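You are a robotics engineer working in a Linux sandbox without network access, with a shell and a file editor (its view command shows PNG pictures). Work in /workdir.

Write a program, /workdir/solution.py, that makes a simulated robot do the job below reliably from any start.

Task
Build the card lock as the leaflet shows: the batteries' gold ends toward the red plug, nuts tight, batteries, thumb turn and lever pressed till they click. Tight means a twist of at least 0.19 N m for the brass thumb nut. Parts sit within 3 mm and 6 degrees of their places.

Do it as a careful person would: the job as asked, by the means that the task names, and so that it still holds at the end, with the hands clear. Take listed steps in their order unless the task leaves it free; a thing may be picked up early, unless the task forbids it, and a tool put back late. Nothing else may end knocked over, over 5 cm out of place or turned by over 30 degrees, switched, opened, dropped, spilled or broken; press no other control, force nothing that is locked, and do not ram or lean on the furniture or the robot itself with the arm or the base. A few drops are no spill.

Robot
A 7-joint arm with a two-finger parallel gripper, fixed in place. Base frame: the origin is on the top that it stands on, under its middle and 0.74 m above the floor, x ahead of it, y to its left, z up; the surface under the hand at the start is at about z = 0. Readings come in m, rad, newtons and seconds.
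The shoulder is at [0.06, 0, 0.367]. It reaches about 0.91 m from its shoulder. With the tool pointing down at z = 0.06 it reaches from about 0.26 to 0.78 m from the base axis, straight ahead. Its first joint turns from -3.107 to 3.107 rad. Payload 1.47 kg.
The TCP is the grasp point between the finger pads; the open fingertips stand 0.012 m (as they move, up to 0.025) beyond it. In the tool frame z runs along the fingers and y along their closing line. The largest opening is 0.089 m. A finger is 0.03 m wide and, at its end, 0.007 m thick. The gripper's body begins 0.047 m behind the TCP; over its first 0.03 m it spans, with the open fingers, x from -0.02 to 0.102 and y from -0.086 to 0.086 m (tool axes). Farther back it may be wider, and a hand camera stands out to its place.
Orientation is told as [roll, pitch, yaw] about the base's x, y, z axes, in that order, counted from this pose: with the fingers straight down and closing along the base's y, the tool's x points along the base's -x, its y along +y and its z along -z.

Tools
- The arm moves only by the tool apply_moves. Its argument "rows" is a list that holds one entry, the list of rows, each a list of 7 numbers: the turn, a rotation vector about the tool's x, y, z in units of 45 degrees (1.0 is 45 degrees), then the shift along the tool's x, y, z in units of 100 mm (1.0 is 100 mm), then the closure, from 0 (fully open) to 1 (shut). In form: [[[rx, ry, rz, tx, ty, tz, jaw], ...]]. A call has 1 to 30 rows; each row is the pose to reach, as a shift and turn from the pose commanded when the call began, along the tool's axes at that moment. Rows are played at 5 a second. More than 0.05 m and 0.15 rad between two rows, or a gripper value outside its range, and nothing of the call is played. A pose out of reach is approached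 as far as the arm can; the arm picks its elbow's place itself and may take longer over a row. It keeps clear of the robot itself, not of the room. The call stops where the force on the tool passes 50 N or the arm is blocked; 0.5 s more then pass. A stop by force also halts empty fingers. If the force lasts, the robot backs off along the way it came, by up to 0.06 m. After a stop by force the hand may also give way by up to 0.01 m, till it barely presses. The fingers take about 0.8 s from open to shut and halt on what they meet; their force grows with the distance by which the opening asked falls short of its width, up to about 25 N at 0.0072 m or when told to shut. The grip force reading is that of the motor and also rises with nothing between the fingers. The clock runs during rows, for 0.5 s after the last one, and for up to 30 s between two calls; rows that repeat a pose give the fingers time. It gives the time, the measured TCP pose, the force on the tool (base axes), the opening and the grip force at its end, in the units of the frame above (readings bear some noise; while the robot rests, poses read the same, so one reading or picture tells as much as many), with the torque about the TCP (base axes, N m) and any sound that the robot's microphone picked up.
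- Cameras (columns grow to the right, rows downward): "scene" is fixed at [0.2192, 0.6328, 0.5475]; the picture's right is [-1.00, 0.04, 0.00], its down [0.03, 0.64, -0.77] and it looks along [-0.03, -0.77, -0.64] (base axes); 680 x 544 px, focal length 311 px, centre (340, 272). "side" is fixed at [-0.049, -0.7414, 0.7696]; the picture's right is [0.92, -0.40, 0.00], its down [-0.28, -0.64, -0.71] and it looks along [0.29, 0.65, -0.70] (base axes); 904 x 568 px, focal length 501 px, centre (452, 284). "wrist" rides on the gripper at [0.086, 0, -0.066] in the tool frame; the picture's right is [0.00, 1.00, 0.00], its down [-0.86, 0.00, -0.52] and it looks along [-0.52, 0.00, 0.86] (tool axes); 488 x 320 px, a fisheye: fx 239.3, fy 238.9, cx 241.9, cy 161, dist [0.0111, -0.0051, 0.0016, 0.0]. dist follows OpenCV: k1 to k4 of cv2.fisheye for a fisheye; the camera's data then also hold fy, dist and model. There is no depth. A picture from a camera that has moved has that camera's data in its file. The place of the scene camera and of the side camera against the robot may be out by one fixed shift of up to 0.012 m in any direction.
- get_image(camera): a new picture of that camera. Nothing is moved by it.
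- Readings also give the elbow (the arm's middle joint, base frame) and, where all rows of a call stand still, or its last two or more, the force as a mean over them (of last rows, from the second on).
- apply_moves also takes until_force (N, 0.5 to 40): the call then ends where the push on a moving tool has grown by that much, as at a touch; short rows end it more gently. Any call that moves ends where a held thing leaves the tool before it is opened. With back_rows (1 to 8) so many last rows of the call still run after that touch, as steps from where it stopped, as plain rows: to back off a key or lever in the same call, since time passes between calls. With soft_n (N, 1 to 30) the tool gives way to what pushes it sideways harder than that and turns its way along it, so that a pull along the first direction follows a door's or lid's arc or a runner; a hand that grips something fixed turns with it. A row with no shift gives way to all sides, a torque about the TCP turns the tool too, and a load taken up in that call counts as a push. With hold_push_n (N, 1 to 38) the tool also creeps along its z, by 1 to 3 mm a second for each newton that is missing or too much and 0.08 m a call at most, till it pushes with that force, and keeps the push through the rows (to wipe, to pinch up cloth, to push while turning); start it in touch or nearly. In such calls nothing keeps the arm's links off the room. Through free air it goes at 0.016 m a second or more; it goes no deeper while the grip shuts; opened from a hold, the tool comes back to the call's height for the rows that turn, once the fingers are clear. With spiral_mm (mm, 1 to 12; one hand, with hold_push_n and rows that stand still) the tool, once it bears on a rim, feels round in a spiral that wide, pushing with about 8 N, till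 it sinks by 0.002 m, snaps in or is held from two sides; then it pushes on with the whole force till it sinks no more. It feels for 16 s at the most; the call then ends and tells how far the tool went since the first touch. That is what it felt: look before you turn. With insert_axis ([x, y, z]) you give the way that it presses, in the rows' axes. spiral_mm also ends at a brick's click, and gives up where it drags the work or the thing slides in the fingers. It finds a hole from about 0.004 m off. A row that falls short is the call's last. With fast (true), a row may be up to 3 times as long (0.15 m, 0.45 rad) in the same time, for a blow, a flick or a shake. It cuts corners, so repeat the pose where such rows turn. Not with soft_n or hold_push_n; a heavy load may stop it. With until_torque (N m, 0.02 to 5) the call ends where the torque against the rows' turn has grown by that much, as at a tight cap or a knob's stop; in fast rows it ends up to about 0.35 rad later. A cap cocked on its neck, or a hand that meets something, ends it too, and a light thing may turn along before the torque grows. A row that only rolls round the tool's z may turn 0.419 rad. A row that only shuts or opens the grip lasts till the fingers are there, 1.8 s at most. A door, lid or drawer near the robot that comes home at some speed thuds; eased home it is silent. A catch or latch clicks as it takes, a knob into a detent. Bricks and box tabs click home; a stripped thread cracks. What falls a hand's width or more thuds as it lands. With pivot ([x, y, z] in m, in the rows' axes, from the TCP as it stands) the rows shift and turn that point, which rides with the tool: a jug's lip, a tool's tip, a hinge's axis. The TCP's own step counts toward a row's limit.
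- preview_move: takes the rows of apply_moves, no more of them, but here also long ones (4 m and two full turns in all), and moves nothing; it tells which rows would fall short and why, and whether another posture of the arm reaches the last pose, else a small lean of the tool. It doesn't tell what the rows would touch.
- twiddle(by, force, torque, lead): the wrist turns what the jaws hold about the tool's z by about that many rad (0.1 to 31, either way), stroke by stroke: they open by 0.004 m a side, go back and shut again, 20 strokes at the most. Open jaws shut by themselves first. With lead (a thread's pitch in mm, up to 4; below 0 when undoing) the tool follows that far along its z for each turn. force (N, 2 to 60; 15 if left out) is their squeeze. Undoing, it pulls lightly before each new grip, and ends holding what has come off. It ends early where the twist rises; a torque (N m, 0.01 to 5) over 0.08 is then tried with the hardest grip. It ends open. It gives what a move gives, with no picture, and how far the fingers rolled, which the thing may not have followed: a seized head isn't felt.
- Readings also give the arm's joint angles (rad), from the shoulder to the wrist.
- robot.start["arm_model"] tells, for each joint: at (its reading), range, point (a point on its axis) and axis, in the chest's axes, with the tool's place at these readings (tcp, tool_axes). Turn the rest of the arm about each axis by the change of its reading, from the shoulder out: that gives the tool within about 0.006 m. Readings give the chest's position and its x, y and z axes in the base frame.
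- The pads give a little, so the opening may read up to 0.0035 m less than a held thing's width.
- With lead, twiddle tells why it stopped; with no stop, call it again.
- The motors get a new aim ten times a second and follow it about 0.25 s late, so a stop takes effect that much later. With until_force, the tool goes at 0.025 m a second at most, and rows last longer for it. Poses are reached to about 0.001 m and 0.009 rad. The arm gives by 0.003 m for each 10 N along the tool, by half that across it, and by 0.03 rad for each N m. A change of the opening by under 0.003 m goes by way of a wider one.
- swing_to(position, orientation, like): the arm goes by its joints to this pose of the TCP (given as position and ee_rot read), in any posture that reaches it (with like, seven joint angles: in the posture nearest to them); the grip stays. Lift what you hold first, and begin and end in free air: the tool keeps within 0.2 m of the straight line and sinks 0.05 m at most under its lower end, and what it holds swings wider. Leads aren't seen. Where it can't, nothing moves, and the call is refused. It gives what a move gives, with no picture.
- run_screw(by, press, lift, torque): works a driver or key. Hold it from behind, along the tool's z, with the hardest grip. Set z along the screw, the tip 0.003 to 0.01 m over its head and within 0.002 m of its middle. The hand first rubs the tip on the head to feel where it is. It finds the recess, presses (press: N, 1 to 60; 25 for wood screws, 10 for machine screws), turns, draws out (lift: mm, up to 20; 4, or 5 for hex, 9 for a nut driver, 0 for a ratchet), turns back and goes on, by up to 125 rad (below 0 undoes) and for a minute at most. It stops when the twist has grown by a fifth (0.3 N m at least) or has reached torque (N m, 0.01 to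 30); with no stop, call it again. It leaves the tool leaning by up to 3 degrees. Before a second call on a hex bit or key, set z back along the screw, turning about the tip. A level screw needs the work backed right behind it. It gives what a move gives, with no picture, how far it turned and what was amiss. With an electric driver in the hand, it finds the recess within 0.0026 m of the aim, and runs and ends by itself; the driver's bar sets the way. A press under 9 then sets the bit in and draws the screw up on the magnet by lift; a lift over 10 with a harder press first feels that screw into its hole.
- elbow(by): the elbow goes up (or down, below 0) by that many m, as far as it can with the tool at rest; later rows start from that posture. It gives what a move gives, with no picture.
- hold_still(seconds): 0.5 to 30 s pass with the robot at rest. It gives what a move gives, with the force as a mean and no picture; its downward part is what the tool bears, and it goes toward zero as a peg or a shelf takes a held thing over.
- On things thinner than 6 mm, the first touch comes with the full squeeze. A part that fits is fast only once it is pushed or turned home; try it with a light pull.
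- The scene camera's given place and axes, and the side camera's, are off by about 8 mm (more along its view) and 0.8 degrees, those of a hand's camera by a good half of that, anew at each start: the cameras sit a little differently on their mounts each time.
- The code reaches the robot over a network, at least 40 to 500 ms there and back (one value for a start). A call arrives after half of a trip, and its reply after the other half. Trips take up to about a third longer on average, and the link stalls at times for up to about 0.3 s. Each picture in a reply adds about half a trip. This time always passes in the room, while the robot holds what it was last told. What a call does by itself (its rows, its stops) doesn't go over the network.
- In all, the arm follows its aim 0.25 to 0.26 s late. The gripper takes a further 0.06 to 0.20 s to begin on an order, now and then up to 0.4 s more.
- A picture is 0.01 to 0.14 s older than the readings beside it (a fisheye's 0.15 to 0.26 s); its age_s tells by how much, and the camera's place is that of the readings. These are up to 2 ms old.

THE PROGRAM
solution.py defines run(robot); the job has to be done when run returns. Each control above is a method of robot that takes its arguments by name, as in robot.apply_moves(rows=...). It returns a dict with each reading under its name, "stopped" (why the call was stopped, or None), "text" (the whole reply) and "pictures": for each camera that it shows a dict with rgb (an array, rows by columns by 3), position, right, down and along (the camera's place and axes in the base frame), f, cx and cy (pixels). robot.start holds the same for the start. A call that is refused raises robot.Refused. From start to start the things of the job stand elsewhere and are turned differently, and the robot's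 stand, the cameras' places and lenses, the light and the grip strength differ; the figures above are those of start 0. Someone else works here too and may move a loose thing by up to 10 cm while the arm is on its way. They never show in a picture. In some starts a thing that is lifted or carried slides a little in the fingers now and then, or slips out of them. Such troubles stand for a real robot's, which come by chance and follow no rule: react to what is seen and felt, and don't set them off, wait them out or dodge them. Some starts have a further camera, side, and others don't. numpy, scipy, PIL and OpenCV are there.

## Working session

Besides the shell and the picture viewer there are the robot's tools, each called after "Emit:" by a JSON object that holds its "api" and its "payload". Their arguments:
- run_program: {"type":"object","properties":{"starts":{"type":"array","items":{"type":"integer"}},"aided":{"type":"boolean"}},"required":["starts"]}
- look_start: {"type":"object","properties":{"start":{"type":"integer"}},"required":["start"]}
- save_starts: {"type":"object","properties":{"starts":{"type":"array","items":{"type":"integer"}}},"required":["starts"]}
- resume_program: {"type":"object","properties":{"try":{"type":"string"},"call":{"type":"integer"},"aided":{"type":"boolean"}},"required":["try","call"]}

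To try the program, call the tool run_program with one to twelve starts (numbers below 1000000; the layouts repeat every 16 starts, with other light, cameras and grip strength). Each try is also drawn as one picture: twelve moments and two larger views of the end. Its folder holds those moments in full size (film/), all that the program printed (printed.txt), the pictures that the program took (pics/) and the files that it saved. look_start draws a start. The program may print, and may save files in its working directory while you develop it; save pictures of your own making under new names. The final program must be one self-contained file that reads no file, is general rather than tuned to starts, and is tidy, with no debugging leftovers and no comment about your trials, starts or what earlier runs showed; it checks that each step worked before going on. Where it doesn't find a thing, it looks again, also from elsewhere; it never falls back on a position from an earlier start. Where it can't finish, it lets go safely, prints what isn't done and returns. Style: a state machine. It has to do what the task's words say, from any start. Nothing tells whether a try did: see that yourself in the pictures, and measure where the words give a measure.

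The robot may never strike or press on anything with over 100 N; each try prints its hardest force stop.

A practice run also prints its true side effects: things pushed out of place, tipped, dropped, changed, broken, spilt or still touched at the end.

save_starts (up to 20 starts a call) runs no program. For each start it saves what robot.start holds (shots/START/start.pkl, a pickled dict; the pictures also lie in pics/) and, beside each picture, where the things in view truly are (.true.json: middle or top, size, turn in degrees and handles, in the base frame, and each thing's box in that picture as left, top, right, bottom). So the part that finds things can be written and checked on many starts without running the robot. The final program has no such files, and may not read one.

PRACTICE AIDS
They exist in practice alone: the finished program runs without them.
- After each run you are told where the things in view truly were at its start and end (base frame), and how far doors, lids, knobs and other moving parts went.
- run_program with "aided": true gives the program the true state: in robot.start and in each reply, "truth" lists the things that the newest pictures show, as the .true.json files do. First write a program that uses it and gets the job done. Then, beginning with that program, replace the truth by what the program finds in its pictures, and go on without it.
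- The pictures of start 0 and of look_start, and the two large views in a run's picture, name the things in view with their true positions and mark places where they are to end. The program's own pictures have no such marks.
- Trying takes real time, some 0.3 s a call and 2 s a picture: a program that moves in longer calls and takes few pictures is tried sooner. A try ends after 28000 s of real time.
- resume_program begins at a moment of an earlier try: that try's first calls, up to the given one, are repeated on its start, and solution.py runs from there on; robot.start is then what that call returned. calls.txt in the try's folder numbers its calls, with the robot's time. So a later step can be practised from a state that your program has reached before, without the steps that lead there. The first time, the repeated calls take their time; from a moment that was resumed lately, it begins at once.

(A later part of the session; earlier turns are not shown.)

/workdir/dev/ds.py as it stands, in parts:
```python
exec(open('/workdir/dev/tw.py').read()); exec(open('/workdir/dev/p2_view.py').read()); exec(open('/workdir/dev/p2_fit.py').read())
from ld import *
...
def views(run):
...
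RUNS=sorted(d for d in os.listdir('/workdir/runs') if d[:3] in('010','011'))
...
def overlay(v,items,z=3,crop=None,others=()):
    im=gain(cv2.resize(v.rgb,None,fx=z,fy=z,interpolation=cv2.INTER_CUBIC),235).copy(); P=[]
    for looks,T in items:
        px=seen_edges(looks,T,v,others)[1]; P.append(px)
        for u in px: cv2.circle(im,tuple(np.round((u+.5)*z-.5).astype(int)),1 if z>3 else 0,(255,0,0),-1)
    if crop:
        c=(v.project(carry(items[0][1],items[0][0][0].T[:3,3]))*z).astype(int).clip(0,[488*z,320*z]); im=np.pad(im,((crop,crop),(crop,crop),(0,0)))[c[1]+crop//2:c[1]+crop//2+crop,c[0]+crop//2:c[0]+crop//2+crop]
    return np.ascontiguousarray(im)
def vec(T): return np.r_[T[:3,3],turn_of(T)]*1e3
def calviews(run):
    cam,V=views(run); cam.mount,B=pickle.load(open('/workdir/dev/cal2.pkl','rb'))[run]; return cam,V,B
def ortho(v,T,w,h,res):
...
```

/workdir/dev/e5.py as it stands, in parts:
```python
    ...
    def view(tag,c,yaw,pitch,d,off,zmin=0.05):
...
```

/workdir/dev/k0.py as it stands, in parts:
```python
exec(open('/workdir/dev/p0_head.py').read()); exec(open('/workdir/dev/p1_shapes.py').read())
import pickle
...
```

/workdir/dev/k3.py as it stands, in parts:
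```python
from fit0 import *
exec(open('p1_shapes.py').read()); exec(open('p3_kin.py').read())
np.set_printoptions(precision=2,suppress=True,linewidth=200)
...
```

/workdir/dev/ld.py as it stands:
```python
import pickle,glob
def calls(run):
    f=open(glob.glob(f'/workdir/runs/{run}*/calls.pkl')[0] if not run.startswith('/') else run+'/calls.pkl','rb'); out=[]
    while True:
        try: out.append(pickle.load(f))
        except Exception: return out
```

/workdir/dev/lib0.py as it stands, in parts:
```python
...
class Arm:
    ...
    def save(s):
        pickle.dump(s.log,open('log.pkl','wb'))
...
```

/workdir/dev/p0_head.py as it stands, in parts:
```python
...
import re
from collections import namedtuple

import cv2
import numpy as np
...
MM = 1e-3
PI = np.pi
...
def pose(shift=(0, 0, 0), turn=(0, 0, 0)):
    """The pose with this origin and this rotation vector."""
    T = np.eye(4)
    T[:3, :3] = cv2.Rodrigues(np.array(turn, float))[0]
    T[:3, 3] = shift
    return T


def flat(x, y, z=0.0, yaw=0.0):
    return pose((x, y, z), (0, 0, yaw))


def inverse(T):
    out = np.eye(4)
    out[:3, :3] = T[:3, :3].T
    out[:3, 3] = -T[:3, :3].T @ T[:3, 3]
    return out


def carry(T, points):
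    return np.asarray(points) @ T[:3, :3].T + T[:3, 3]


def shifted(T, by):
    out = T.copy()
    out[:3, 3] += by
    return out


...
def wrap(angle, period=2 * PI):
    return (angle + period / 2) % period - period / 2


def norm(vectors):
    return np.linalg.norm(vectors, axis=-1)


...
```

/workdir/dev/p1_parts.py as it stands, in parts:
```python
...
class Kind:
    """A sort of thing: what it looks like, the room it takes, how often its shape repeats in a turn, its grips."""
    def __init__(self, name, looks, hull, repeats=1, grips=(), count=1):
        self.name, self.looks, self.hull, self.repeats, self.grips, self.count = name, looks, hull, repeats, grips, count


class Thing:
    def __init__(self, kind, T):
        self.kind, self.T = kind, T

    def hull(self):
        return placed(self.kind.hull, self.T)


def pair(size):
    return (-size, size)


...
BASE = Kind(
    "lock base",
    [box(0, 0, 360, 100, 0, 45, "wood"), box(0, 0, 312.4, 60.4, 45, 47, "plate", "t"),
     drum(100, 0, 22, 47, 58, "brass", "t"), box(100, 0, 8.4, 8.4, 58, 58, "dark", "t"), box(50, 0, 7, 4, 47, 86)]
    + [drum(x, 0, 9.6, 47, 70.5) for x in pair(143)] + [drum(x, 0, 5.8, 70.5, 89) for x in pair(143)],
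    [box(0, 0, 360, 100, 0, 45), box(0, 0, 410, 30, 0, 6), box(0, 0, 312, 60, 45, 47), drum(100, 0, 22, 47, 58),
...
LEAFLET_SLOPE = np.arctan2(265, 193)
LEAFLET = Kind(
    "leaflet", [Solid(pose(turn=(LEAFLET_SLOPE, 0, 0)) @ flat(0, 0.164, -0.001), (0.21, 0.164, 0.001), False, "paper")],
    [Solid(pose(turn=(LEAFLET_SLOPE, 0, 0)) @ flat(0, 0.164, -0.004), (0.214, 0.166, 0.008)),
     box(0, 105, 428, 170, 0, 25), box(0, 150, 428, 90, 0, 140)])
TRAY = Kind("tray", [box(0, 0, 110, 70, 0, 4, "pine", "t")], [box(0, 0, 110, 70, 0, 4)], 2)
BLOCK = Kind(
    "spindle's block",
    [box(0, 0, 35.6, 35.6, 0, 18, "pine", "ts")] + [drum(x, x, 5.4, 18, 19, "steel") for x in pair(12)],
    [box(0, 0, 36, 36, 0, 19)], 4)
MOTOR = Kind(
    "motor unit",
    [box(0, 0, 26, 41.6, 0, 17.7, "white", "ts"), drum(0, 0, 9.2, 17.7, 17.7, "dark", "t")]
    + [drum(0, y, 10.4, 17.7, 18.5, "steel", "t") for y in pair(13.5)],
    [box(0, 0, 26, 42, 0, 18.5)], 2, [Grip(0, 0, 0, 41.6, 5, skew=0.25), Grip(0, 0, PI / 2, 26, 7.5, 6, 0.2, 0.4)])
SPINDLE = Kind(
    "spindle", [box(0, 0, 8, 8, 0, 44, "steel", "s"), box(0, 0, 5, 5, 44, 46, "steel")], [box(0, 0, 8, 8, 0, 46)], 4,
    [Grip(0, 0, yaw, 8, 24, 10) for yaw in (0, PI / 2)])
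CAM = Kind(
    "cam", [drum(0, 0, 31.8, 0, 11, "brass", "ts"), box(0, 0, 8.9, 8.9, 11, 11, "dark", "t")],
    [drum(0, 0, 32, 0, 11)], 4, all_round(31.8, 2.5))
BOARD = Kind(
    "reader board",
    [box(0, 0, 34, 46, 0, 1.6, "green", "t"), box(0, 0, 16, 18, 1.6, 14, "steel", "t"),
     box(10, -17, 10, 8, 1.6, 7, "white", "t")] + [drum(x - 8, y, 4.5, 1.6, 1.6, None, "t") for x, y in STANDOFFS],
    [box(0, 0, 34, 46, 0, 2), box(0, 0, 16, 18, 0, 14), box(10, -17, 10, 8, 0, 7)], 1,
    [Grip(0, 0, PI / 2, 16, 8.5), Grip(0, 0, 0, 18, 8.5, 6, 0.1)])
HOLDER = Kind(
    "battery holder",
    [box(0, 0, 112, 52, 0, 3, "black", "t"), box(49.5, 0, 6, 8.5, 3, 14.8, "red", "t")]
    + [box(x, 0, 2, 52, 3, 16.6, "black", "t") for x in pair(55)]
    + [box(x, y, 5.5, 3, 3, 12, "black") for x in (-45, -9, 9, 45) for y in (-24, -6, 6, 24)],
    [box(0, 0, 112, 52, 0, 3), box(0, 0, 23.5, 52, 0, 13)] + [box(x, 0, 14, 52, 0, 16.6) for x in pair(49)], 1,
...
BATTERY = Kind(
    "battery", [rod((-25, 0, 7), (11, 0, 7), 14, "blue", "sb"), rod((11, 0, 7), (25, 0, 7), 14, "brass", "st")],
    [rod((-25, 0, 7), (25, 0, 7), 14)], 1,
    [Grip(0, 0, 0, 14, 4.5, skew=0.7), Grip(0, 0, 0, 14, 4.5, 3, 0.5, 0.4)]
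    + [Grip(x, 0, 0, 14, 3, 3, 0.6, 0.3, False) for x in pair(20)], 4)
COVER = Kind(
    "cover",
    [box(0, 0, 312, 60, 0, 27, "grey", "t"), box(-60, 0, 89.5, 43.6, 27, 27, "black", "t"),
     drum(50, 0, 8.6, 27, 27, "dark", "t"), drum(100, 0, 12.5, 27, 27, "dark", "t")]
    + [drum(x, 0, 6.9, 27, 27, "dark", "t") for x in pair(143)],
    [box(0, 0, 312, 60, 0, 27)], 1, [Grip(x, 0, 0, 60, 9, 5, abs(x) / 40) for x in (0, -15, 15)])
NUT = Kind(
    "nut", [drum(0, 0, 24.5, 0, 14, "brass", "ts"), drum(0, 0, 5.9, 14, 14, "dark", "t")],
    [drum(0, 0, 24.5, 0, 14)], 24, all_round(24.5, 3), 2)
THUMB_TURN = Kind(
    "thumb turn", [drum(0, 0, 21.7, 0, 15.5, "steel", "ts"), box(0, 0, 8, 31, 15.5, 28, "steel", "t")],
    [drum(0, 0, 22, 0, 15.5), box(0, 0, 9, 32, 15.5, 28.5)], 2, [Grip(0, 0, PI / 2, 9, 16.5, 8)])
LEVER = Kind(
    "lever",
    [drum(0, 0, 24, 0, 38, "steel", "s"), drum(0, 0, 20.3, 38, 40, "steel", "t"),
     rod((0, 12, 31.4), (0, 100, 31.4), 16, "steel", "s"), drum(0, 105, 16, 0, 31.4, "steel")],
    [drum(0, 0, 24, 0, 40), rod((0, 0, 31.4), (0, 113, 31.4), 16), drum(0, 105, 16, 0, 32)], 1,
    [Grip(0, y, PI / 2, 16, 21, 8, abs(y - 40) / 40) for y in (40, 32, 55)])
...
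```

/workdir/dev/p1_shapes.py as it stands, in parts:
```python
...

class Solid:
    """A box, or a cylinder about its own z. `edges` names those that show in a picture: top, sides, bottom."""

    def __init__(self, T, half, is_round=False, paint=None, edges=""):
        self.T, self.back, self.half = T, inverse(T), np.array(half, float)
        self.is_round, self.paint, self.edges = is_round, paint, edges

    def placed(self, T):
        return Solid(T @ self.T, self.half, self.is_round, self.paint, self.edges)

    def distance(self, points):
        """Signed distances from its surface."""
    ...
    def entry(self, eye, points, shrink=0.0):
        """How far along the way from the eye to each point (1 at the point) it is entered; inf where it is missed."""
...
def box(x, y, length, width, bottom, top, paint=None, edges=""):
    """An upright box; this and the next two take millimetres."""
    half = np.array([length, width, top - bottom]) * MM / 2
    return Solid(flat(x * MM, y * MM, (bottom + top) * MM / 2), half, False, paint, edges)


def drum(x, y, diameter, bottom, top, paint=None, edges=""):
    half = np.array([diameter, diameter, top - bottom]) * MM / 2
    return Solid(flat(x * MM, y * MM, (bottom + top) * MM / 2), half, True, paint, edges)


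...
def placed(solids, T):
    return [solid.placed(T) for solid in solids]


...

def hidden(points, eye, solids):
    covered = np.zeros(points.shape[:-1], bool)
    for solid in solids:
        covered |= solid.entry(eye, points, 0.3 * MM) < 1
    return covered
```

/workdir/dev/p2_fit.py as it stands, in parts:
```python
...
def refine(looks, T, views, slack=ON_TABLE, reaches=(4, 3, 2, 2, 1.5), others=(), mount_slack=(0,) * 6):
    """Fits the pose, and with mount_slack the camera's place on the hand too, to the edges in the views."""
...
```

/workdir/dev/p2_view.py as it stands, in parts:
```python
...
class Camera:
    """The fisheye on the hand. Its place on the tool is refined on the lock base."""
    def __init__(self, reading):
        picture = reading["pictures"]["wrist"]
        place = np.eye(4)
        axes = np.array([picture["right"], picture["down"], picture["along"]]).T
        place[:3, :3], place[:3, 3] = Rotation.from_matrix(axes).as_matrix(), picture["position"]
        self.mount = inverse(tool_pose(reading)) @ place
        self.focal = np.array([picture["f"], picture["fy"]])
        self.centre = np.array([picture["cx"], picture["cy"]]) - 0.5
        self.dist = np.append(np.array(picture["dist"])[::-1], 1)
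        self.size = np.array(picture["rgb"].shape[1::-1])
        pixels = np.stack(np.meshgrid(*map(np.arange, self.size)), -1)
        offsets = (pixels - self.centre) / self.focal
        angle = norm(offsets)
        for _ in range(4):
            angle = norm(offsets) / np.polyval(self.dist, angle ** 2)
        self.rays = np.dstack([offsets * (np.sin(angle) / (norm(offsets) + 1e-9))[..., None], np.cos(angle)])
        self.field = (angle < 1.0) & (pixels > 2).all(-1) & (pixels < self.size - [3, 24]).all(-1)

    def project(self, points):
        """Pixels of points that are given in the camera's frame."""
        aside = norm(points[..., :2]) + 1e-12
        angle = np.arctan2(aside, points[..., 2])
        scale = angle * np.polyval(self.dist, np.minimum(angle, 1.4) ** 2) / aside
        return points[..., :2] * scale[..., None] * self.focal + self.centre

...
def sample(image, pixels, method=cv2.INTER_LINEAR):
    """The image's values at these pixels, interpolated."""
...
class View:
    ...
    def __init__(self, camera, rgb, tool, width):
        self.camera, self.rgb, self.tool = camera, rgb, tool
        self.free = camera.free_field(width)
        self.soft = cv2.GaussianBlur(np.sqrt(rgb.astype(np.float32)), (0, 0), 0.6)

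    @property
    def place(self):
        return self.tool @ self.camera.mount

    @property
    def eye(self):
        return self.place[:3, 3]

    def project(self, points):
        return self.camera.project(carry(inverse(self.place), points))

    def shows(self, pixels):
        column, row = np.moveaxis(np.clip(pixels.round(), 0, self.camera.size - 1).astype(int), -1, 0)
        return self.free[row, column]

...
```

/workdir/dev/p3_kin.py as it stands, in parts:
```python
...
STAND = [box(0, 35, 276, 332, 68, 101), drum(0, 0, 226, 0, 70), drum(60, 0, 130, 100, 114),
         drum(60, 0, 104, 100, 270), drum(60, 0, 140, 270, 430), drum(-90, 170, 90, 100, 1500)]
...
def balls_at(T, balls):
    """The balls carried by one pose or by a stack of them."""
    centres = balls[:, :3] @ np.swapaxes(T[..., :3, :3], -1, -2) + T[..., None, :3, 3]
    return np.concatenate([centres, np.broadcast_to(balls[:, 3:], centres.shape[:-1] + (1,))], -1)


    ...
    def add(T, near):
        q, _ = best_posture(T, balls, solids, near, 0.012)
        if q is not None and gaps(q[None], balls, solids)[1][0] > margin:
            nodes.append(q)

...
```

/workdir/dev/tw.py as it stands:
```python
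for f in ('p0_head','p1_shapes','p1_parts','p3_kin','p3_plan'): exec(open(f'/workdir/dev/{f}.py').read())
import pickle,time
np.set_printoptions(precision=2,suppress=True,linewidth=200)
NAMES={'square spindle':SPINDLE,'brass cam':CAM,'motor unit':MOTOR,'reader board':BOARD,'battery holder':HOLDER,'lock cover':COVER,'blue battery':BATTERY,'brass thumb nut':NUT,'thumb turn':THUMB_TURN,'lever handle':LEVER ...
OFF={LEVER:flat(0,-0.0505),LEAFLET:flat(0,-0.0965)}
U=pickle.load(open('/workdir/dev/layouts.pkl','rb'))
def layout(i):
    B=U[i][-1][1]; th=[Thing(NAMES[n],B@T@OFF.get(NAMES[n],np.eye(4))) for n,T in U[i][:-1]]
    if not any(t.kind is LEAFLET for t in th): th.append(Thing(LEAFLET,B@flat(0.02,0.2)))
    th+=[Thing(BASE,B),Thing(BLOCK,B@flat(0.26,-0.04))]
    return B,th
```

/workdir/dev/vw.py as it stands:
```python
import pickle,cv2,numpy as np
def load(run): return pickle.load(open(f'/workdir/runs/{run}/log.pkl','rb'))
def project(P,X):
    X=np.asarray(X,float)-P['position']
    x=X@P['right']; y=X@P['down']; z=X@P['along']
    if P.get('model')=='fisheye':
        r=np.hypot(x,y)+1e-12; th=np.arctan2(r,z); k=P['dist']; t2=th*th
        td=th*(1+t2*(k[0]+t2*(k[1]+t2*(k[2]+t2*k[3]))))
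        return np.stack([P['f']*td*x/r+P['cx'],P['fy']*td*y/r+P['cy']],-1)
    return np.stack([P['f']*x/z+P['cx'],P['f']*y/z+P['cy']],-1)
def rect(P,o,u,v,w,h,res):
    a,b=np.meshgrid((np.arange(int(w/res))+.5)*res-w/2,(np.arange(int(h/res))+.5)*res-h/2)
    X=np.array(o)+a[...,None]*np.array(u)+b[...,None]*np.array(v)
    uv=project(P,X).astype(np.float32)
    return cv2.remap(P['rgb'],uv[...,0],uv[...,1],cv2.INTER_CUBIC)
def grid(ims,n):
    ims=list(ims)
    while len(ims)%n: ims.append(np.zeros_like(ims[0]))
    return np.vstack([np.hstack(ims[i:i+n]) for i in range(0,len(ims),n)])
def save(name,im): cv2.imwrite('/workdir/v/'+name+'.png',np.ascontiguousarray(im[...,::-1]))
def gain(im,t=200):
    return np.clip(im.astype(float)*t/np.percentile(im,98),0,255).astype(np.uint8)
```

View /workdir/v/a.png

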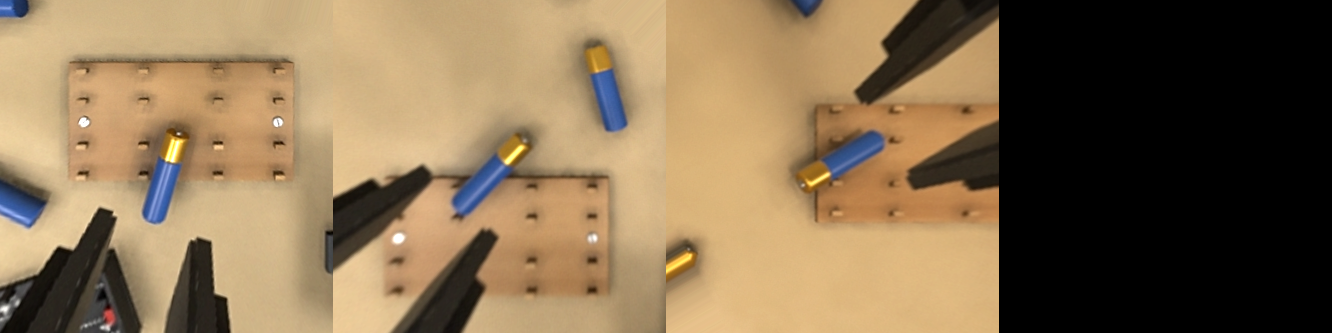

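```bash
cd /workdir/dev && python3 - <<'E'
s=open('p1_parts.py').read()
s=s.replace('''TRAY = Kind("tray", [box(0, 0, 110, 70, 0, 4, "pine", "t")], [box(0, 0, 110, 70, 0, 4)], 2)''',
'''TRAY = Kind(
    "tray", [box(0, 0, 134, 71, 0, 4, "pine", "t")],
    [box(0, 0, 134, 71, 0, 4)] + [box(x, y, 7, 3, 4, 7) for x in pair(22.5) + pair(59) for y in pair(13.7) + pair(31)], 2)''')
s=s.replace('''[box(0, 0, 35.6, 35.6, 0, 18, "pine", "ts")] + [drum(x, x, 5.4, 18, 19, "steel") for x in pair(12)],''',
'''[box(0, 0, 35.6, 35.6, 0, 18, "pine", "ts")],''')
s=s.replace('''        self.name, self.looks, self.hull, self.repeats, self.grips, self.count = name, looks, hull, repeats, grips, count
''','''        self.name, self.looks, self.hull, self.repeats, self.grips, self.count = name, looks, hull, repeats, grips, count
        self.corners = np.vstack([carry(solid.T, CUBE * solid.half) for solid in looks])
        self.radius, self.height = norm(self.corners[:, :2]).max(), self.corners[:, 2].max()
''')
s=s.replace('''class Thing:
    def __init__(self, kind, T):
        self.kind, self.T = kind, T
''','''class Thing:
    """Something in the room; grade tells how well it has been seen."""

    def __init__(self, kind, T, grade=np.inf):
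        self.kind, self.T, self.grade = kind, T, grade

    def looks(self):
        return placed(self.kind.looks, self.T)
''')
open('p1_parts.py','w').write(s)
s=open('p1_shapes.py').read()
s=s.replace('''class Solid:''','''CUBE = np.array(list(itertools.product((-1, 0, 1), repeat=3)))


class Solid:''')
s+='''

def first_met(solids, eye, points):
    """For the ray through each point: the number of the solid that it meets first (-1 for none), and where."""
    depths = np.array([solid.entry(eye, points, -0.02 * MM * (k + 1)) for k, solid in enumerate(solids)])
    depth = depths.min(0)
    return np.where(np.isfinite(depth), depths.argmin(0), -1), eye + (points - eye) * np.minimum(depth, 9)[..., None]
'''
open('p1_shapes.py','w').write(s)
s=open('p2_view.py').read()
s=s.replace('''        self.field = (angle''','''        self.table_tone = None
        self.field = (angle''')
s=s.replace('''(0, 0), 0.6)

''','''(0, 0), 0.6)
        logs = np.log(cv2.GaussianBlur(rgb.astype(np.float32), (0, 0), 0.8) + 6)
        self.tones = np.dstack([logs[..., 0] - logs[..., 1], logs[..., 2] - logs[..., 1], logs[..., 1]])

    @cached_property
    def colours(self):
        return colours_of(self.tones - self.camera.table_tone, self.free)

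''')
open('p2_view.py','w').write(s)
s=open('p0_head.py').read()
s=s.replace("from collections import namedtuple\n","from collections import namedtuple\nfrom functools import cached_property\n")
open('p0_head.py','w').write(s)
E
cat > p2_find.py <<'E'


# ---------------------------------------------------------------- finding things by their colours

# How much each colour in a picture speaks for or against each paint of a shape.
COLOURS = ("table", "shade", "grey", "black", "blue", "green", "red", "brass", "brown")
PAINTS = {"steel": (-0.5, 0.3, 1, -0.3, -1, -1, -1, -1, -0.3),
          "white": (-0.7, 0.0, 1, -1, -1, -0.5, -1, -1, -1),
          "grey": (-0.7, 0.1, 1, 0.0, -1, -1, -1, -1, -0.5),
          "paper": (-1, -0.3, 1, 0.3, 0, 0, 0, 0, 0),
          "plate": (-1, -0.5, 1, 0.8, 0, -1, -1, -1, -1),
          "black": (-1, -0.2, 0.1, 1, -0.5, -0.5, 0, -1, -0.5),
          "dark": (-0.3, 0.5, 0.0, 1, -1, -1, -1, 0.3, 0.5),
          "blue": (-0.7, -0.3, 0.1, 0.2, 1, -1, -1, -1, -1),
          "green": (-0.7, -0.3, -0.2, 0, -1, 1, -1, -1, -1),
          "red": (-1, -1, -1, -1, -1, -1, 8, -1, 0),
          "brass": (-0.7, -0.2, -0.7, -0.5, -1, -1, -0.5, 1, 0.2),
          "wood": (-1, 0.1, -0.7, -0.3, -1, -1, 0, 0, 1),
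          "pine": (-0.7, 0.0, -0.7, -1, -1, -1, -1, 0, 1)}
Sighting = namedtuple("Sighting", "T score share")  # score is about 1 at best; share is how much of the thing shows


def ramp(values, low, high):
    return np.clip((values - low) / (high - low), 0, 1)


def table_tone(views):
    """The commonest warm tone in these pictures."""
    tones = np.vstack([view.tones[view.free] for view in views])
    tones = tones[(tones[:, 2] > np.percentile(tones[:, 2], 30)) & (tones[:, 0] - tones[:, 1] > 0.1)]
    apart = tones[::len(tones) // 300, None, :2] - tones[::len(tones) // 3000, :2]
    tone = tones[::len(tones) // 300][(norm(apart) < 0.03).sum(1).argmax()]
    return np.median(tones[norm(tones[:, :2] - tone[:2]) < 0.04], 0)


def colours_of(tones, free):
    """Each pixel's shares of the COLOURS, from its tones as against the table's."""
    def smooth(image):
        small = cv2.resize(image, None, fx=1 / 8, fy=1 / 8, interpolation=cv2.INTER_AREA)
        return cv2.resize(cv2.GaussianBlur(small, (0, 0), 4), image.shape[::-1])

    red, blue, light = np.moveaxis(tones, -1, 0)
    plain = ((np.hypot(red, blue) < 0.05) & (light > -0.7) & free).astype(np.float32)
    light = light - (smooth(light * plain) - 0.002) / (smooth(plain) + 0.01)
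    cool = ramp(blue - red, 0.06, 0.17)
    claims = {"blue": ramp(blue - red, 0.5, 0.7) * ramp(blue, 0.2, 0.35),
              "green": ramp(-red, 0.17, 0.3), "red": ramp(red + 0.4 * blue, 0.25, 0.5),
              "brass": np.maximum(ramp(-blue, 0.27, 0.42), ramp(-blue, 0.03, 0.15) * ramp(light, 0.2, 0.35)),
              "black": np.maximum(cool * ramp(-light, 0.6, 0.95), ramp(-light, 1.3, 1.7)), "grey": cool,
              "brown": ramp(red + 0.35 * blue, 0.025, 0.055), "shade": ramp(-light, 0.12, 0.3), "table": 1}
    left, shares = np.ones_like(red), {}
    for colour, claim in claims.items():
        shares[colour] = left * claim
        left = left - shares[colour]
    return np.dstack([shares[colour] for colour in COLOURS]).astype(np.float32)


def level_grid(centre, height, cell, count):
    ticks = np.arange(-count, count + 1) * cell
    return np.dstack([*np.meshgrid(centre[0] + ticks, centre[1] + ticks), np.full((len(ticks),) * 2, height)])


def search(kind, view, near, reach, others=(), turn=PI, height=None):
    """The pose within `reach` and `turn` of `near` in which the kind's paints agree best with the picture."""
    height = near[2, 3] + (0.7 * kind.height if height is None else height)
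    slant = norm(view.eye[:2] - near[:2, 3]) / max(view.eye[2] - height, 0.03)
    size = kind.radius + min(0.7 * kind.height * (slant + 0.2), 0.5 * kind.radius + 0.01) + 0.004
    cell = max(size / 30, reach / 25, 0.7 * norm(view.eye - near[:3, 3]) / view.camera.focal[0])
    count, spare = int(size / cell) + 2, int(np.ceil(reach / cell))
    window = level_grid(near[:2, 3], height, cell, count + spare)
    pixels = view.project(window)
    usable = view.shows(pixels) & ~hidden(window, view.eye, others)
    colours = sample(view.colours, pixels) * usable[..., None]
    paints = sorted({solid.paint for solid in kind.looks} - {None})
    votes = {paint: colours @ np.float32(PAINTS[paint]) for paint in paints}
    main = kind.looks[0].paint
    spill = -0.7 * colours @ np.float32(np.array(PAINTS[main]) == 1)
    grid = window[spare:len(window) - spare, spare:len(window) - spare]
    period = min(2 * turn, 2 * PI / kind.repeats)
    steps = 1 if kind.is_round else int(period * kind.radius / (3 * cell)) + 1
    best = (-np.inf, None)
    for yaw in (np.arange(steps) - (steps - 1) / 2) * period / steps:
        T = near @ flat(0, 0, 0, yaw)
        met, _ = first_met(kind.looks, carry(inverse(T), view.eye), carry(inverse(T), grid))
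        body = (met >= 0).astype(np.float32)
        total = cv2.matchTemplate(spill, cv2.dilate(body, np.ones((5, 5))) - body, cv2.TM_CCORR)
        for paint in paints:
            area = np.isin(met, [k for k, solid in enumerate(kind.looks) if solid.paint == paint])
            total += cv2.matchTemplate(votes[paint], area.astype(np.float32), cv2.TM_CCORR)
        if total.max() > best[0]:
            row, column = np.unravel_index(total.argmax(), total.shape)
            shown = (usable[row:row + len(grid), column:column + len(grid)] * body).sum()
            best = (total.max(), Sighting(shifted(T, np.array([column - spare, row - spare, 0]) * cell),
                                          total.max() / max(shown, 1), shown / max(body.sum(), 1)))
    return best[1]


def blobs(view, colour, height, others, least):
    """The middles, at this height, of the patches of a colour that cover at least so much and that no known thing explains."""
    ground = view.ground(height)
    mask = (view.colours[..., COLOURS.index(colour)] > 0.5) & view.free & (norm(ground - view.eye) < 0.62)
    mask[mask] = ~hidden(ground[mask], view.eye, others, -3 * MM)
    labels, count = ndimage.label(cv2.morphologyEx(mask.astype(np.uint8), cv2.MORPH_CLOSE, np.ones((3, 3))))
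    area = norm(ground - view.eye) ** 3 / (view.eye[2] - height) / view.camera.focal.prod()
    found = []
    for label, size in enumerate(ndimage.sum(area, labels, range(1, count + 1)), 1):
        if size > least:
            inside = labels == label
            found.append((size, np.average(ground[inside], 0, area[inside])))
    return sorted(found, key=lambda blob: -blob[0])
E
python3 - <<'E'
s=open('/workdir/dev/p1_shapes.py').read()
s=s.replace('''def hidden(points, eye, solids):
    covered = np.zeros(points.shape[:-1], bool)
    for solid in solids:
        covered |= solid.entry(eye, points, 0.3 * MM) < 1
    return covered''','''def hidden(points, eye, solids, shrink=0.3 * MM, depth=1.0):
    """Whether a solid lies on the way from the eye to each point, or on `depth` times that way."""
    covered = np.zeros(points.shape[:-1], bool)
    ways = (points - eye) / norm(points - eye)[..., None]
    for solid in solids:
        centre, size = solid.T[:3, 3] - eye, norm(solid.half - shrink)
        near = ways @ centre > np.sqrt(centre @ centre - size ** 2) if norm(centre) > size else ~covered
        if near.any():
            covered[near] |= solid.entry(eye, points[near], shrink) < depth
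    return covered''')
open('/workdir/dev/p1_shapes.py','w').write(s)
s=open('/workdir/dev/p1_parts.py').read()
s=s.replace('''self.corners[:, 2].max()
''','''self.corners[:, 2].max()
        self.is_round = looks[0].is_round and repeats > 2
''')
open('/workdir/dev/p1_parts.py','w').write(s)
s=open('/workdir/dev/p2_find.py').read()
s=s.replace("~hidden(window, view.eye, others)","~hidden(window, view.eye, others, 0, 9)").replace("others, -3 * MM)","others, -3 * MM, 9)")
open('/workdir/dev/p2_find.py','w').write(s)
s=open('/workdir/dev/ds.py').read()
s=s.replace("exec(open('/workdir/dev/p2_fit.py').read())","exec(open('/workdir/dev/p2_fit.py').read()); exec(open('/workdir/dev/p2_find.py').read())")
s=s.replace("[run]; return cam,V,B","[run]; cam.table_tone=table_tone(V[:2]); return cam,V,B")
s+='''
PAL=np.array([(190,170,120),(120,105,70),(220,220,220),(30,30,30),(0,60,255),(0,200,0),(255,0,0),(255,220,0),(200,90,30)])
def classes(v): return ((v.colours@PAL)*np.where(v.free,1,.4)[...,None]).clip(0,255).astype(np.uint8)
'''
open('/workdir/dev/ds.py','w').write(s)
E
cat > t17.py <<'E'
exec(open('ds.py').read())
ims=[]
for run in RUNS[:12]:
    cam,V,B=calviews(run); ims.append(classes(V[[0,1,6,1][len(ims)%4]]))
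save('a',grid(ims,3))
E
python3 t17.py
```

```text
(no output)
```

View /workdir/v/a.png

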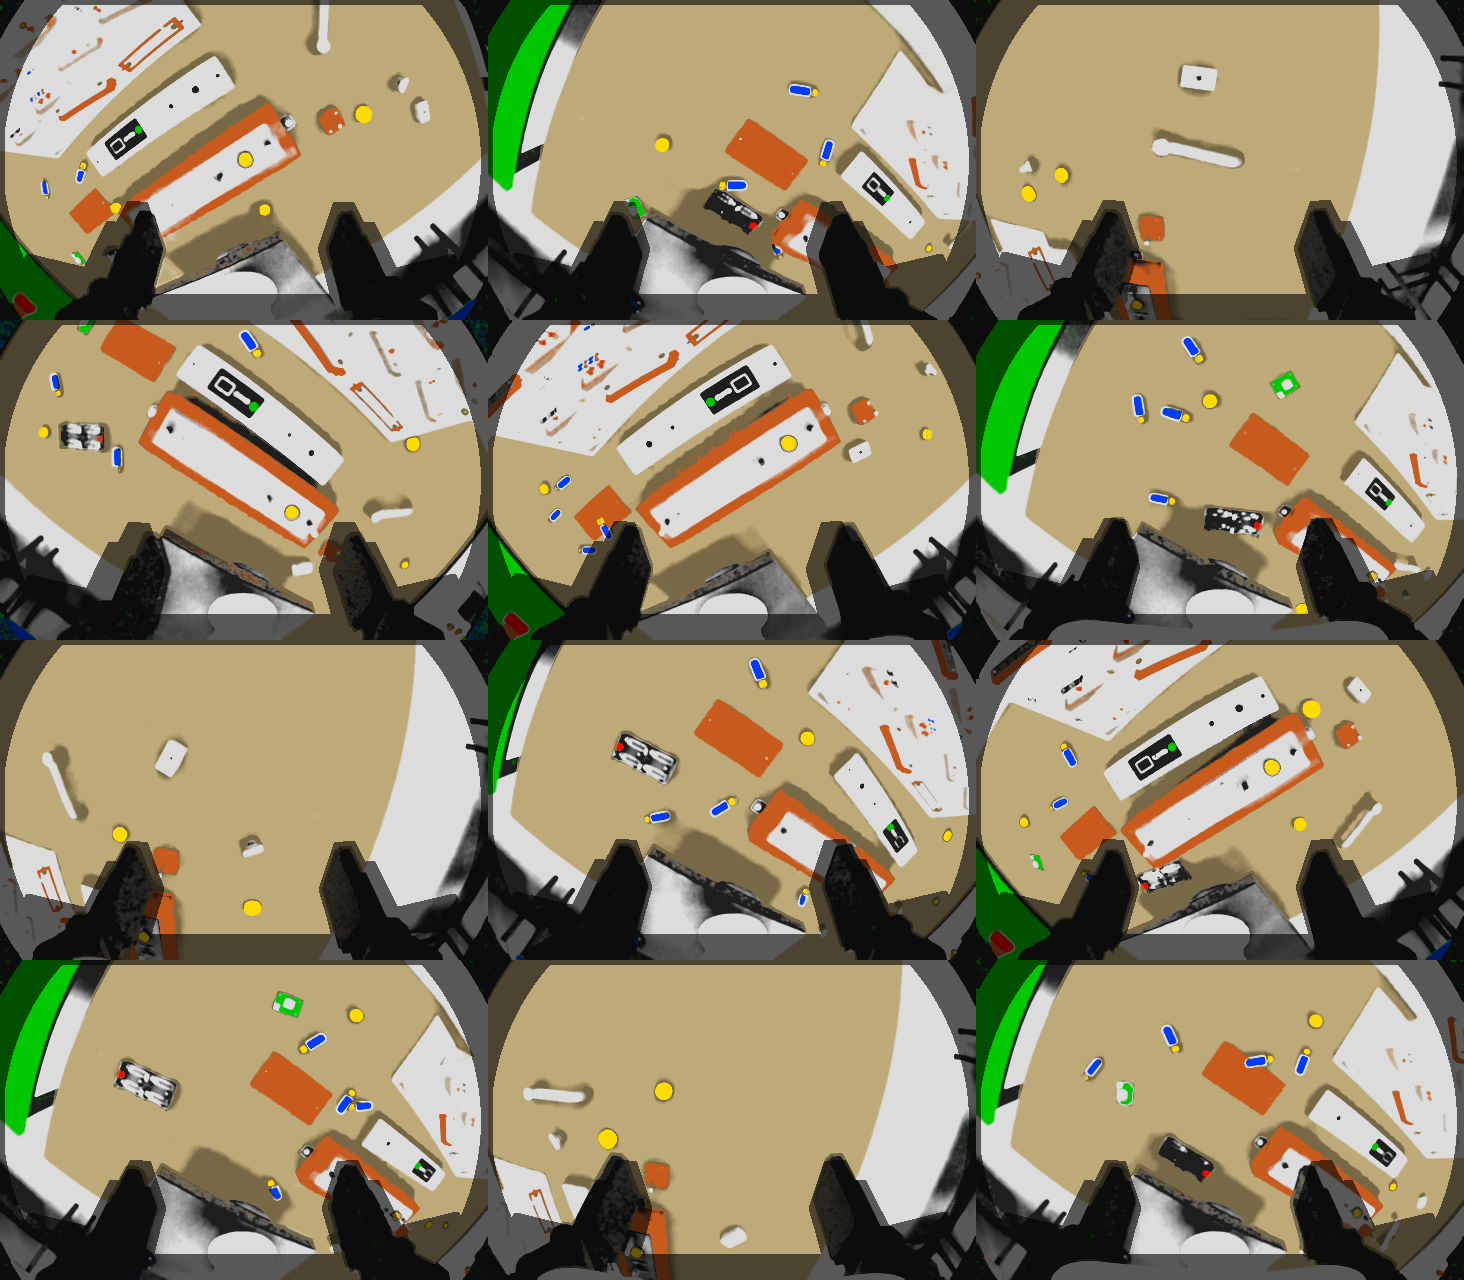

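```bash
cd /workdir/dev && python3 - <<'E'
s=open('p2_find.py').read()
a=s.index("def blobs(")
s=s[:a]+'''def blobs(view, colour, ground, mask):
    """The patches of a colour within the mask: the area, the middle and the reach of each on the table."""
    mask = (mask & (view.colours[..., COLOURS.index(colour)] > 0.5)).astype(np.uint8)
    labels, count = ndimage.label(cv2.morphologyEx(mask, cv2.MORPH_CLOSE, np.ones((3, 3))))
    area = norm(ground - view.eye) ** 3 / view.eye[2] / view.camera.focal.prod()
    found = []
    for label, size in enumerate(ndimage.sum(area, labels, range(1, count + 1)), 1):
        if size > 20 * MM ** 2:
            inside = labels == label
            middle = np.average(ground[inside], 0, area[inside])
            found.append((size, middle, norm(ground[inside] - middle).max()))
    return found
'''
s=s.replace('''          "black": (-1, -0.2, 0.1, 1, -0.5, -0.5, 0, -1, -0.5),
''','''          "black": (-1, -0.2, 0.5, 1, -0.5, -0.5, 0, -1, -0.5),
          "label": (-2, -1, -0.5, 2, -2, 2, -2, -2, -1),
''').replace('''          "wood":''','''          "hub": (-2, -2, -4, -1, -4, -4, -4, 8, 0),
          "wood":''').replace('''"T score share")  # score is about 1 at best; share is how much of the thing shows''','''"T score share area")  # score is about 1 at best; share is how much of the thing shows''')
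s=s.replace("total.max() / max(shown, 1), shown / max(body.sum(), 1)))","total.max() / max(shown, 1), shown / max(body.sum(), 1), shown * cell ** 2))")
open('p2_find.py','w').write(s)
s=open('p1_parts.py').read()
s=s.replace('drum(100, 0, 22, 47, 58, "brass", "t")','drum(100, 0, 22, 47, 58, "hub", "t")').replace('27, 27, "black", "t")','27, 27, "label", "t")')
open('p1_parts.py','w').write(s)
s=open('ds.py').read()
s=s.replace("exec(open('/workdir/dev/p2_find.py').read())","exec(open('/workdir/dev/p2_find.py').read()); exec(open('/workdir/dev/p2_scene.py').read())")
open('ds.py','w').write(s)
E
cat > p2_scene.py <<'E'


# ---------------------------------------------------------------- what is known of the room

# The colour that gives each kind away, and the least and the most of it that is seen, in mm2.
TELLTALES = ((TRAY, "brown", 3000, 16000), (BLOCK, "brown", 400, 4500), (COVER, "grey", 5000, 60000),
             (HOLDER, "red", 20, 400), (HOLDER, "black", 1500, 12000), (LEVER, "grey", 500, 7000),
             (BOARD, "green", 150, 2500), (BATTERY, "blue", 100, 3500), (MOTOR, "grey", 400, 5000),
             (THUMB_TURN, "grey", 80, 3000), (CAM, "brass", 350, 3000), (NUT, "brass", 250, 3000))


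class Scene:
    """The table, the things on it, and the lock with what has been fitted to it."""

    def __init__(self):
        self.things, self.fitted, self.base, self.leaflet = [], [], None, None
        self.table = np.zeros((0, 2), np.float32)

    @property
    def facing(self):
        """The lock's frame, turned so that its y points away from the robot."""
        return self.base.T @ flat(0, 0, 0, PI * (self.base.T[:2, 1] @ self.base.T[:2, 3] < 0))

    def everything(self):
        return self.things + self.fitted + [thing for thing in (self.base, self.leaflet) if thing]

    def hulls(self, *without):
        return [solid for thing in self.everything() if thing not in without for solid in thing.hull()]

    def obstacles(self, *without):
        """The things and the wall behind the table."""
        if self.base is None:
            return []
        far = carry(inverse(self.facing), np.c_[self.table, np.zeros(len(self.table))])[:, 1].max()
        return self.hulls(*without) + [box(0, far / MM + 500, 4000, 1000, -100, 1500).placed(self.facing)]

    def covers(self, *without):
        """What may stand in the way of a view."""
        return STAND + self.hulls(*without, *self.of_kind(TRAY))

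    def of_kind(self, kind):
        return sorted((thing for thing in self.things if thing.kind is kind), key=lambda thing: -thing.grade)

    def on_table(self, point, margin=0.0):
        return cv2.pointPolygonTest(self.table / np.float32(MM), tuple(point[:2] / MM), True) > margin / MM

    def map_table(self, view):
        ground = view.ground(0.0)
        mask = (view.colours[..., 0] > 0.8) & view.free & (norm(ground - view.eye) < 2.6 * view.eye[2])
        labels, count = ndimage.label(cv2.erode(mask.astype(np.uint8), np.ones((5, 5))))
        large = np.bincount(labels.ravel()) > 2500
        points = np.vstack([self.table, ground[large[labels] & (labels > 0), :2].astype(np.float32)])
        if len(points):
            self.table = cv2.convexHull(points)[:, 0]

    def find_base(self, view):
        ground = view.ground(0.0)
        for size, middle, _ in blobs(view, "brown", ground, view.free & ~hidden(ground, view.eye, STAND)):
            if size > 0.008 and self.on_table(middle):
                seen = search(BASE, view, flat(*middle[:2]), 0.2, STAND, height=0.045)
                seen = search(BASE, view, seen.T, 0.02, STAND, 0.1, 0.045)
                grade = seen.score * seen.share
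                if seen.score > 0.6 and seen.share > 0.6 and (self.base is None or grade > self.base.grade):
                    self.base = Thing(BASE, seen.T, grade)

    def find_leaflet(self, views):
        """The sheet stands behind the lock; its pose is where its rim parts paper from table in all the views."""
        rim = np.array([(x, 0, 0, 1) for x in np.linspace(-0.19, 0.19, 20)]
                       + [(side * 0.21, y, -side, 0) for side in (-1, 1) for y in np.linspace(0.01, 0.1, 10)])
        sheet = pose(turn=(LEAFLET_SLOPE, 0, 0))
        T = self.facing @ flat(0, 0.22)
        for step in (0.016, 0.004, 0.001):
            inside, outside = (carry(sheet, np.c_[rim[:, :2] + way * (step + 0.001) * rim[:, 2:], 0 * rim[:, 0]])
                               for way in (1, -1))
            ticks = np.arange(-4, 5) * step
            wide = np.arange(-14, 15) * step if step > 0.01 else ticks
            poses = np.array([T @ flat(x, y, 0, yaw) for x in wide for y in wide[abs(wide) < 0.15] for yaw in ticks * 4])
            total = np.zeros(len(poses))
            for view in views:
                pixels = [view.project(balls_at(poses, np.c_[points, points[:, 0]])[..., :3]) for points in (inside, outside)]
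                paper = [sample(view.colours[..., COLOURS.index("grey")], place) for place in pixels]
                total += ((paper[0] - paper[1]) * view.shows(pixels[0]) * view.shows(pixels[1])).sum(1)
            T = poses[total.argmax()]
        self.leaflet = Thing(LEAFLET, T) if total.max() > 10 else None

    def observe(self, view):
        """Checks the loose things that are known against the view and adds those that are new."""
        self.map_table(view)
        offers = []
        for thing in [thing for thing in self.things if thing.kind is not SPINDLE]:
            if view.shows(view.project(carry(thing.T, thing.kind.corners))).mean() > 0.5:
                seen = search(thing.kind, view, thing.T, 0.008, self.covers(thing, *self.of_kind(SPINDLE)), 0.15)
                if seen.share > 0.6 and (seen.score < 0.1 or grade_of(seen, view) > thing.grade):
                    self.things.remove(thing)
                    offers += [(thing.kind, seen)] * bool(seen.score > 0.25)
        ground, tried = view.ground(0.0), set()
        near = view.free & (norm(ground - view.eye) < min(0.65, 2.2 * view.eye[2]))
        while True:
            others = self.covers()
            unexplained = near.copy()
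            unexplained[near] = ~hidden(ground[near], view.eye, others, -3 * MM)
            patches = {colour: blobs(view, colour, ground, unexplained) for colour in COLOURS[2:]}
            for kind, colour, least, most in TELLTALES:
                for size, middle, reach in patches[colour]:
                    key = (kind, colour, *(middle / 0.004).round())
                    if least < size / MM ** 2 < most and key not in tried and self.on_table(middle):
                        tried.add(key)
                        middle = middle + (view.eye - middle) * 0.7 * kind.height / view.eye[2]
                        reach = max(reach, kind.radius) * (0.6 if colour != "red" else 1)
                        seen = search(kind, view, flat(*middle[:2]), reach, others)
                        if seen.score > 0.2 and seen.share > 0.5:
                            seen = search(kind, view, seen.T, 0.004, others, 0.15)
                            offers += [(kind, seen)] * bool(seen.score > 0.4 and seen.share > 0.55)
            if not self.take_best(offers, view):
                return
            offers = []

    def take_best(self, offers, view):
        """Adds the sightings that explain most of the view, where there is room for them."""
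        taken = False
        for kind, seen in sorted(offers, key=lambda offer: -offer[1].score * offer[1].area):
            thing = Thing(kind, seen.T, grade_of(seen, view))
            clashes = [other for other in self.things if overlap(thing, other)]
            if all(other.kind is kind and other.grade < thing.grade for other in clashes):
                self.things = [other for other in self.things if other not in clashes]
                fit = refine(kind.looks, thing.T, [view], (0.003, 0.003, 0, 0, 0, 0.1), (3, 2, 1.5), self.covers())
                thing.T = fit.T if fit.match > 0.4 else thing.T
                self.things.append(thing)
                taken = True
        return taken


def grade_of(seen, view):
    return seen.share ** 2 * min(seen.score, 0.6) / norm(view.eye - seen.T[:3, 3])


def overlap(a, b):
    """Whether two things would fill the same room. Things may lie on the tray, and the spindle stands in its block."""
    if (a.kind is TRAY) != (b.kind is TRAY) and BLOCK not in (a.kind, b.kind) or SPINDLE in (a.kind, b.kind):
        return False
    cores = [np.vstack([carry(solid.T, CUBE * solid.half * 0.4) for solid in thing.hull()]) for thing in (a, b)]
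    return any((solid.distance(core) < 0).any() for thing, core in zip((b, a), cores) for solid in thing.hull())
E
cat > t18.py <<'E'
exec(open('ds.py').read())
import sys
cv2.setNumThreads(1)
for run in RUNS[int(sys.argv[1])::int(sys.argv[2])]:
    cam,V,B=calviews(run); S=Scene(); t0=time.time(); m=cam.mount; cam.mount=Camera(calls(run)[0][2]).mount
    for v in V[:2]: S.map_table(v); S.find_base(v)
    cam.mount=m
    out=f'{run[4:]} base {vec(inverse(B)@S.base.T)[[0,1,5]].round()} {S.base.grade:.2f}'; S.base.T=B; S.table=S.table[:0]
    S.find_leaflet(V[:7]); LT=[T for v in V for k,T,t in v.truth if k is LEAFLET][0]
    out+=f' leaf {vec(inverse(LT)@S.leaflet.T)[[0,1,5]].round()} {time.time()-t0:.1f}s'; t0=time.time()
    truth={}
    for i,v in enumerate(V):
        S.observe(v)
        if i==6:
            out+=f' wall {(S.obstacles()[-1].T@inverse(flat(0,.5,.7)))[:2,3]@B[:2,1]-B[:2,3]@B[:2,1]:.3f} {time.time()-t0:.1f}s'
            cnt={k.name:len(S.of_kind(k)) for k,*_ in TELLTALES if len(S.of_kind(k))!=k.count}; out+=f' counts {cnt}'
        if v.tag[0]=='pre' and v.tag[1]!='spindle':
            c=[x for x in v.truth if x[0].name==v.tag[1]]
            if not c: continue
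            k,T,t=min(c,key=lambda x:norm(x[1][:2,3]-v.tool[:2,3]))
            c=S.of_kind(k)
            if not c: out+=f'\n   none {k.name} {i}'; continue
            th=min(c,key=lambda x:norm(x.T[:2,3]-T[:2,3])); d=vec(inverse(T)@th.T); d[5]=wrap(d[5]/1e3,2*PI/k.repeats)*1e3*(k is not NUT)
            if norm(d[:2])>1.2 or abs(d[5])>30: out+=f'\n   off {k.name} {i} {d[[0,1,5]].round(1)} g{th.grade:.1f}'
    cnt={k.name:[(round(t.grade,1),*(t.T[:2,3]*1e3).round().astype(int).tolist()) for t in S.of_kind(k)] for k,*_ in TELLTALES if len(S.of_kind(k))!=k.count}
    print(out,'\n   end',cnt,f'{time.time()-t0:.0f}s',flush=True)
E
export OMP_NUM_THREADS=1 OPENBLAS_NUM_THREADS=1; (python3 t18.py 0 4 > /tmp/o1 2>&1 &  python3 t18.py 1 4 > /tmp/o2 2>&1; wait); cat /tmp/o1 /tmp/o2
```

```text
start48 base [  4.   3. -20.] 0.67 leaf [-2. -0. -6.] 2.4s wall 0.427 14.3s counts {}
   off motor unit 13 [ 1.1 -0.6 -0.3] g3.3
   off thumb turn 14 [  0.6   0.2 -79.1] g3.1
   off lever 16 [0.2 1.5 0.2] g2.7
   off battery 23 [-1.1 -0.6  8.1] g3.5
   off reader board 28 [0.3 1.3 2. ] g3.2 
   end {'battery holder': [(np.float64(3.4), 198, 288), (np.float64(1.7), 90, 149)], 'thumb turn': [(np.float64(3.5), 223, -471), (np.float64(2.6), 345, -348)]} 30s
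start49 base [  8.  -4. -19.] 0.80 leaf [-8.  1.  8.] 2.3s wall 0.427 18.0s counts {'lever': 0, 'thumb turn': 7}
   off cam 13 [ 0.2  0.  67.5] g3.4
   off thumb turn 14 [ -0.5  -0.8 -98.8] g3.2
   off nut 15 [ 1.  -1.5 -0. ] g3.5
   none lever 16
   off battery 20 [-2.6 -0.8  4.6] g3.3
   off battery holder 22 [ 1.9 -1.2  2.5] g3.6
   off nut 23 [-1.  -1.2  0. ] g3.5
   off battery 24 [-0.9 -0.9  1.5] g3.4
   off battery 25 [-1.2 -0.7  5.9] g3.4 
   end {'lever': [], 'thumb turn': [(np.float64(3.2), 234, -603), (np.float64(3.1), 410, -498), (np.float64(3.0), 381, -488), (np.float64(2.3), 456, -509), (np.float64(1.6), 350, -480), (np.float64(1.2), 434, -523)]} 34s
start54 base [ -3.  -5. -18.] 0.77 leaf [-5.  0.  2.] 2.2s wall 0.425 15.7s counts {'motor unit': 2}
   off thumb turn 13 [ -0.1   0.3 138.6] g3.2
   off lever 16 [ 0.8 -2.9 11.8] g3.4
   off cam 17 [  -0.2   -0.5 -434.5] g3.4
   off battery 20 [-1.8 -0.6 -1.8] g3.4
   off battery 23 [-1.4 -0.5 -0.5] g3.4
   off battery 24 [-1.5  0.2  9.8] g3.4
   off battery 26 [ -1.8  -0.5 -12. ] g3.4 
   end {} 31s
start59 base [ -9.   0. -18.] 0.75 leaf [ 9. -1. -2.] 1.4s wall 0.426 15.3s counts {'battery holder': 0, 'lever': 2, 'thumb turn': 5, 'cam': 2, 'nut': 0}
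   off motor unit 12 [ 1.2 -0.7 -2. ] g3.4
   off lever 13 [-0.4  1.6 -9.6] g2.8
   off thumb turn 15 [   0.1    0.2 -133.7] g3.2
   off nut 16 [2.2 1.1 0. ] g3.5
   off cam 18 [   0.1    0.1 -526.9] g3.4
   off battery 23 [ -2.6  -0.7 -15.1] g3.3
   off battery 25 [-1.5 -0.5  8.2] g3.4
   off battery holder 26 [ 404.8 -255.9 1496.3] g0.7 
   end {"spindle's block": [(np.float64(4.0), 236, -110), (np.float64(0.7), 336, 217)], 'lever': [(np.float64(2.8), 454, -208), (np.float64(0.9), 450, -8)], 'thumb turn': [(np.float64(3.2), 345, -100), (np.float64(2.7), 437, -204), (np.float64(1.1), 453, -58), (np.float64(0.9), 196, 641), (np.float64(0.8), 215, 631), (np.float64(0.8), 176, 586), (np.float64(0.6), 522, 296)], 'cam': [(np.float64(4.1), 174, -24), (np.float64(3.4), 386, -4)], 'nut': [(np.float64(3.4), 40, 495)]} 30s
start50 base [  8.   0. -18.] 0.73 leaf [-6.  0.  4.] 1.5s wall 0.426 13.5s counts {'lever': 2, 'battery': 3, 'thumb turn': 4}
   off cam 14 [ -0.1   0.8 119.8] g3.6
   off nut 15 [ 1.   0.7 -0. ] g1.7
   off thumb turn 18 [-0.3 -1.1 96.7] g3.3
   off battery holder 21 [1.8 0.1 1.2] g1.0 
   end {'lever': [(np.float64(2.9), 421, -562), (np.float64(0.7), 207, -4)]} 30s
start51 base [  4.  -1. -18.] 0.81 leaf [-9. -1. -9.] 2.3s wall 0.424 15.0s counts {'battery holder': 0, 'lever': 2, 'motor unit': 2, 'thumb turn': 2}
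   off thumb turn 14 [   0.5   -0.1 -117.5] g3.1
   off lever 15 [   2.3   90.8 3137.2] g1.7
   off cam 18 [  -0.1   -0.2 -188.4] g3.3
   off battery holder 20 [ 0.9 -1.6 -1.1] g3.3
   off battery 23 [-0.6 -1.5 15.6] g2.8 
   end {'lever': [(np.float64(2.5), 360, -487), (np.float64(1.6), -34, 204)]} 32s
start55 base [  4.   3. -19.] 0.83 leaf [-5. -0. -5.] 2.3s wall 0.426 12.7s counts {}
   off cam 15 [   0.2   -1.4 -392.8] g3.5
   off battery 24 [ -3.1  -0.5 -15.1] g2.3
   off battery 27 [-2.5  0.6 -2.2] g3.7
   off reader board 28 [-1.   0.8 -0.7] g3.4
   off battery holder 29 [-1.3 -0.3  8. ] g3.6 
   end {} 27s
start60 base [ 6. -3. -3.] 0.74 leaf [-7. -1.  3.] 2.1s wall 0.426 14.5s counts {}
   none cam 13
   off cam 14 [ -0.5  -0.8 -49.1] g3.7
   off thumb turn 16 [-0.7  0.7 96.8] g3.4
   off battery 27 [-1.4 -0.2 -8.9] g4.2
   off battery 28 [-1.9 -0.   8. ] g4.0 
   end {} 31s
```

```bash
cd /workdir/dev && cat > t19.py <<'E'
exec(open('ds.py').read())
import sys
name=sys.argv[1]; z=int(sys.argv[2]); crop=int(sys.argv[3]); n=int(sys.argv[4]); ims=[]; mode=sys.argv[5] if len(sys.argv)>5 else ''
for run in RUNS:
    cam,V,B=calviews(run)
    for v in V:
        if v.tag==('pre',name):
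            c=[x for x in v.truth if x[0].name==name]
            if not c: continue
            k,T,t=min(c,key=lambda x:norm(x[1][:2,3]-v.tool[:2,3]))
            looks=[k.looks[2]]+k.looks if k is LEVER else k.looks
            if 'c' in mode and len(ims)%2: pass
            ims.append(overlay(v,[(looks,T)],z,crop))
            if 'c' in mode: v.rgb=classes(v); ims.append(overlay(v,[(looks,T)],z,crop))
            break
save('a',grid(ims[:n*(900//crop)],n))
E
python3 t19.py lever 2 280 5
```

```text
(no output)
```

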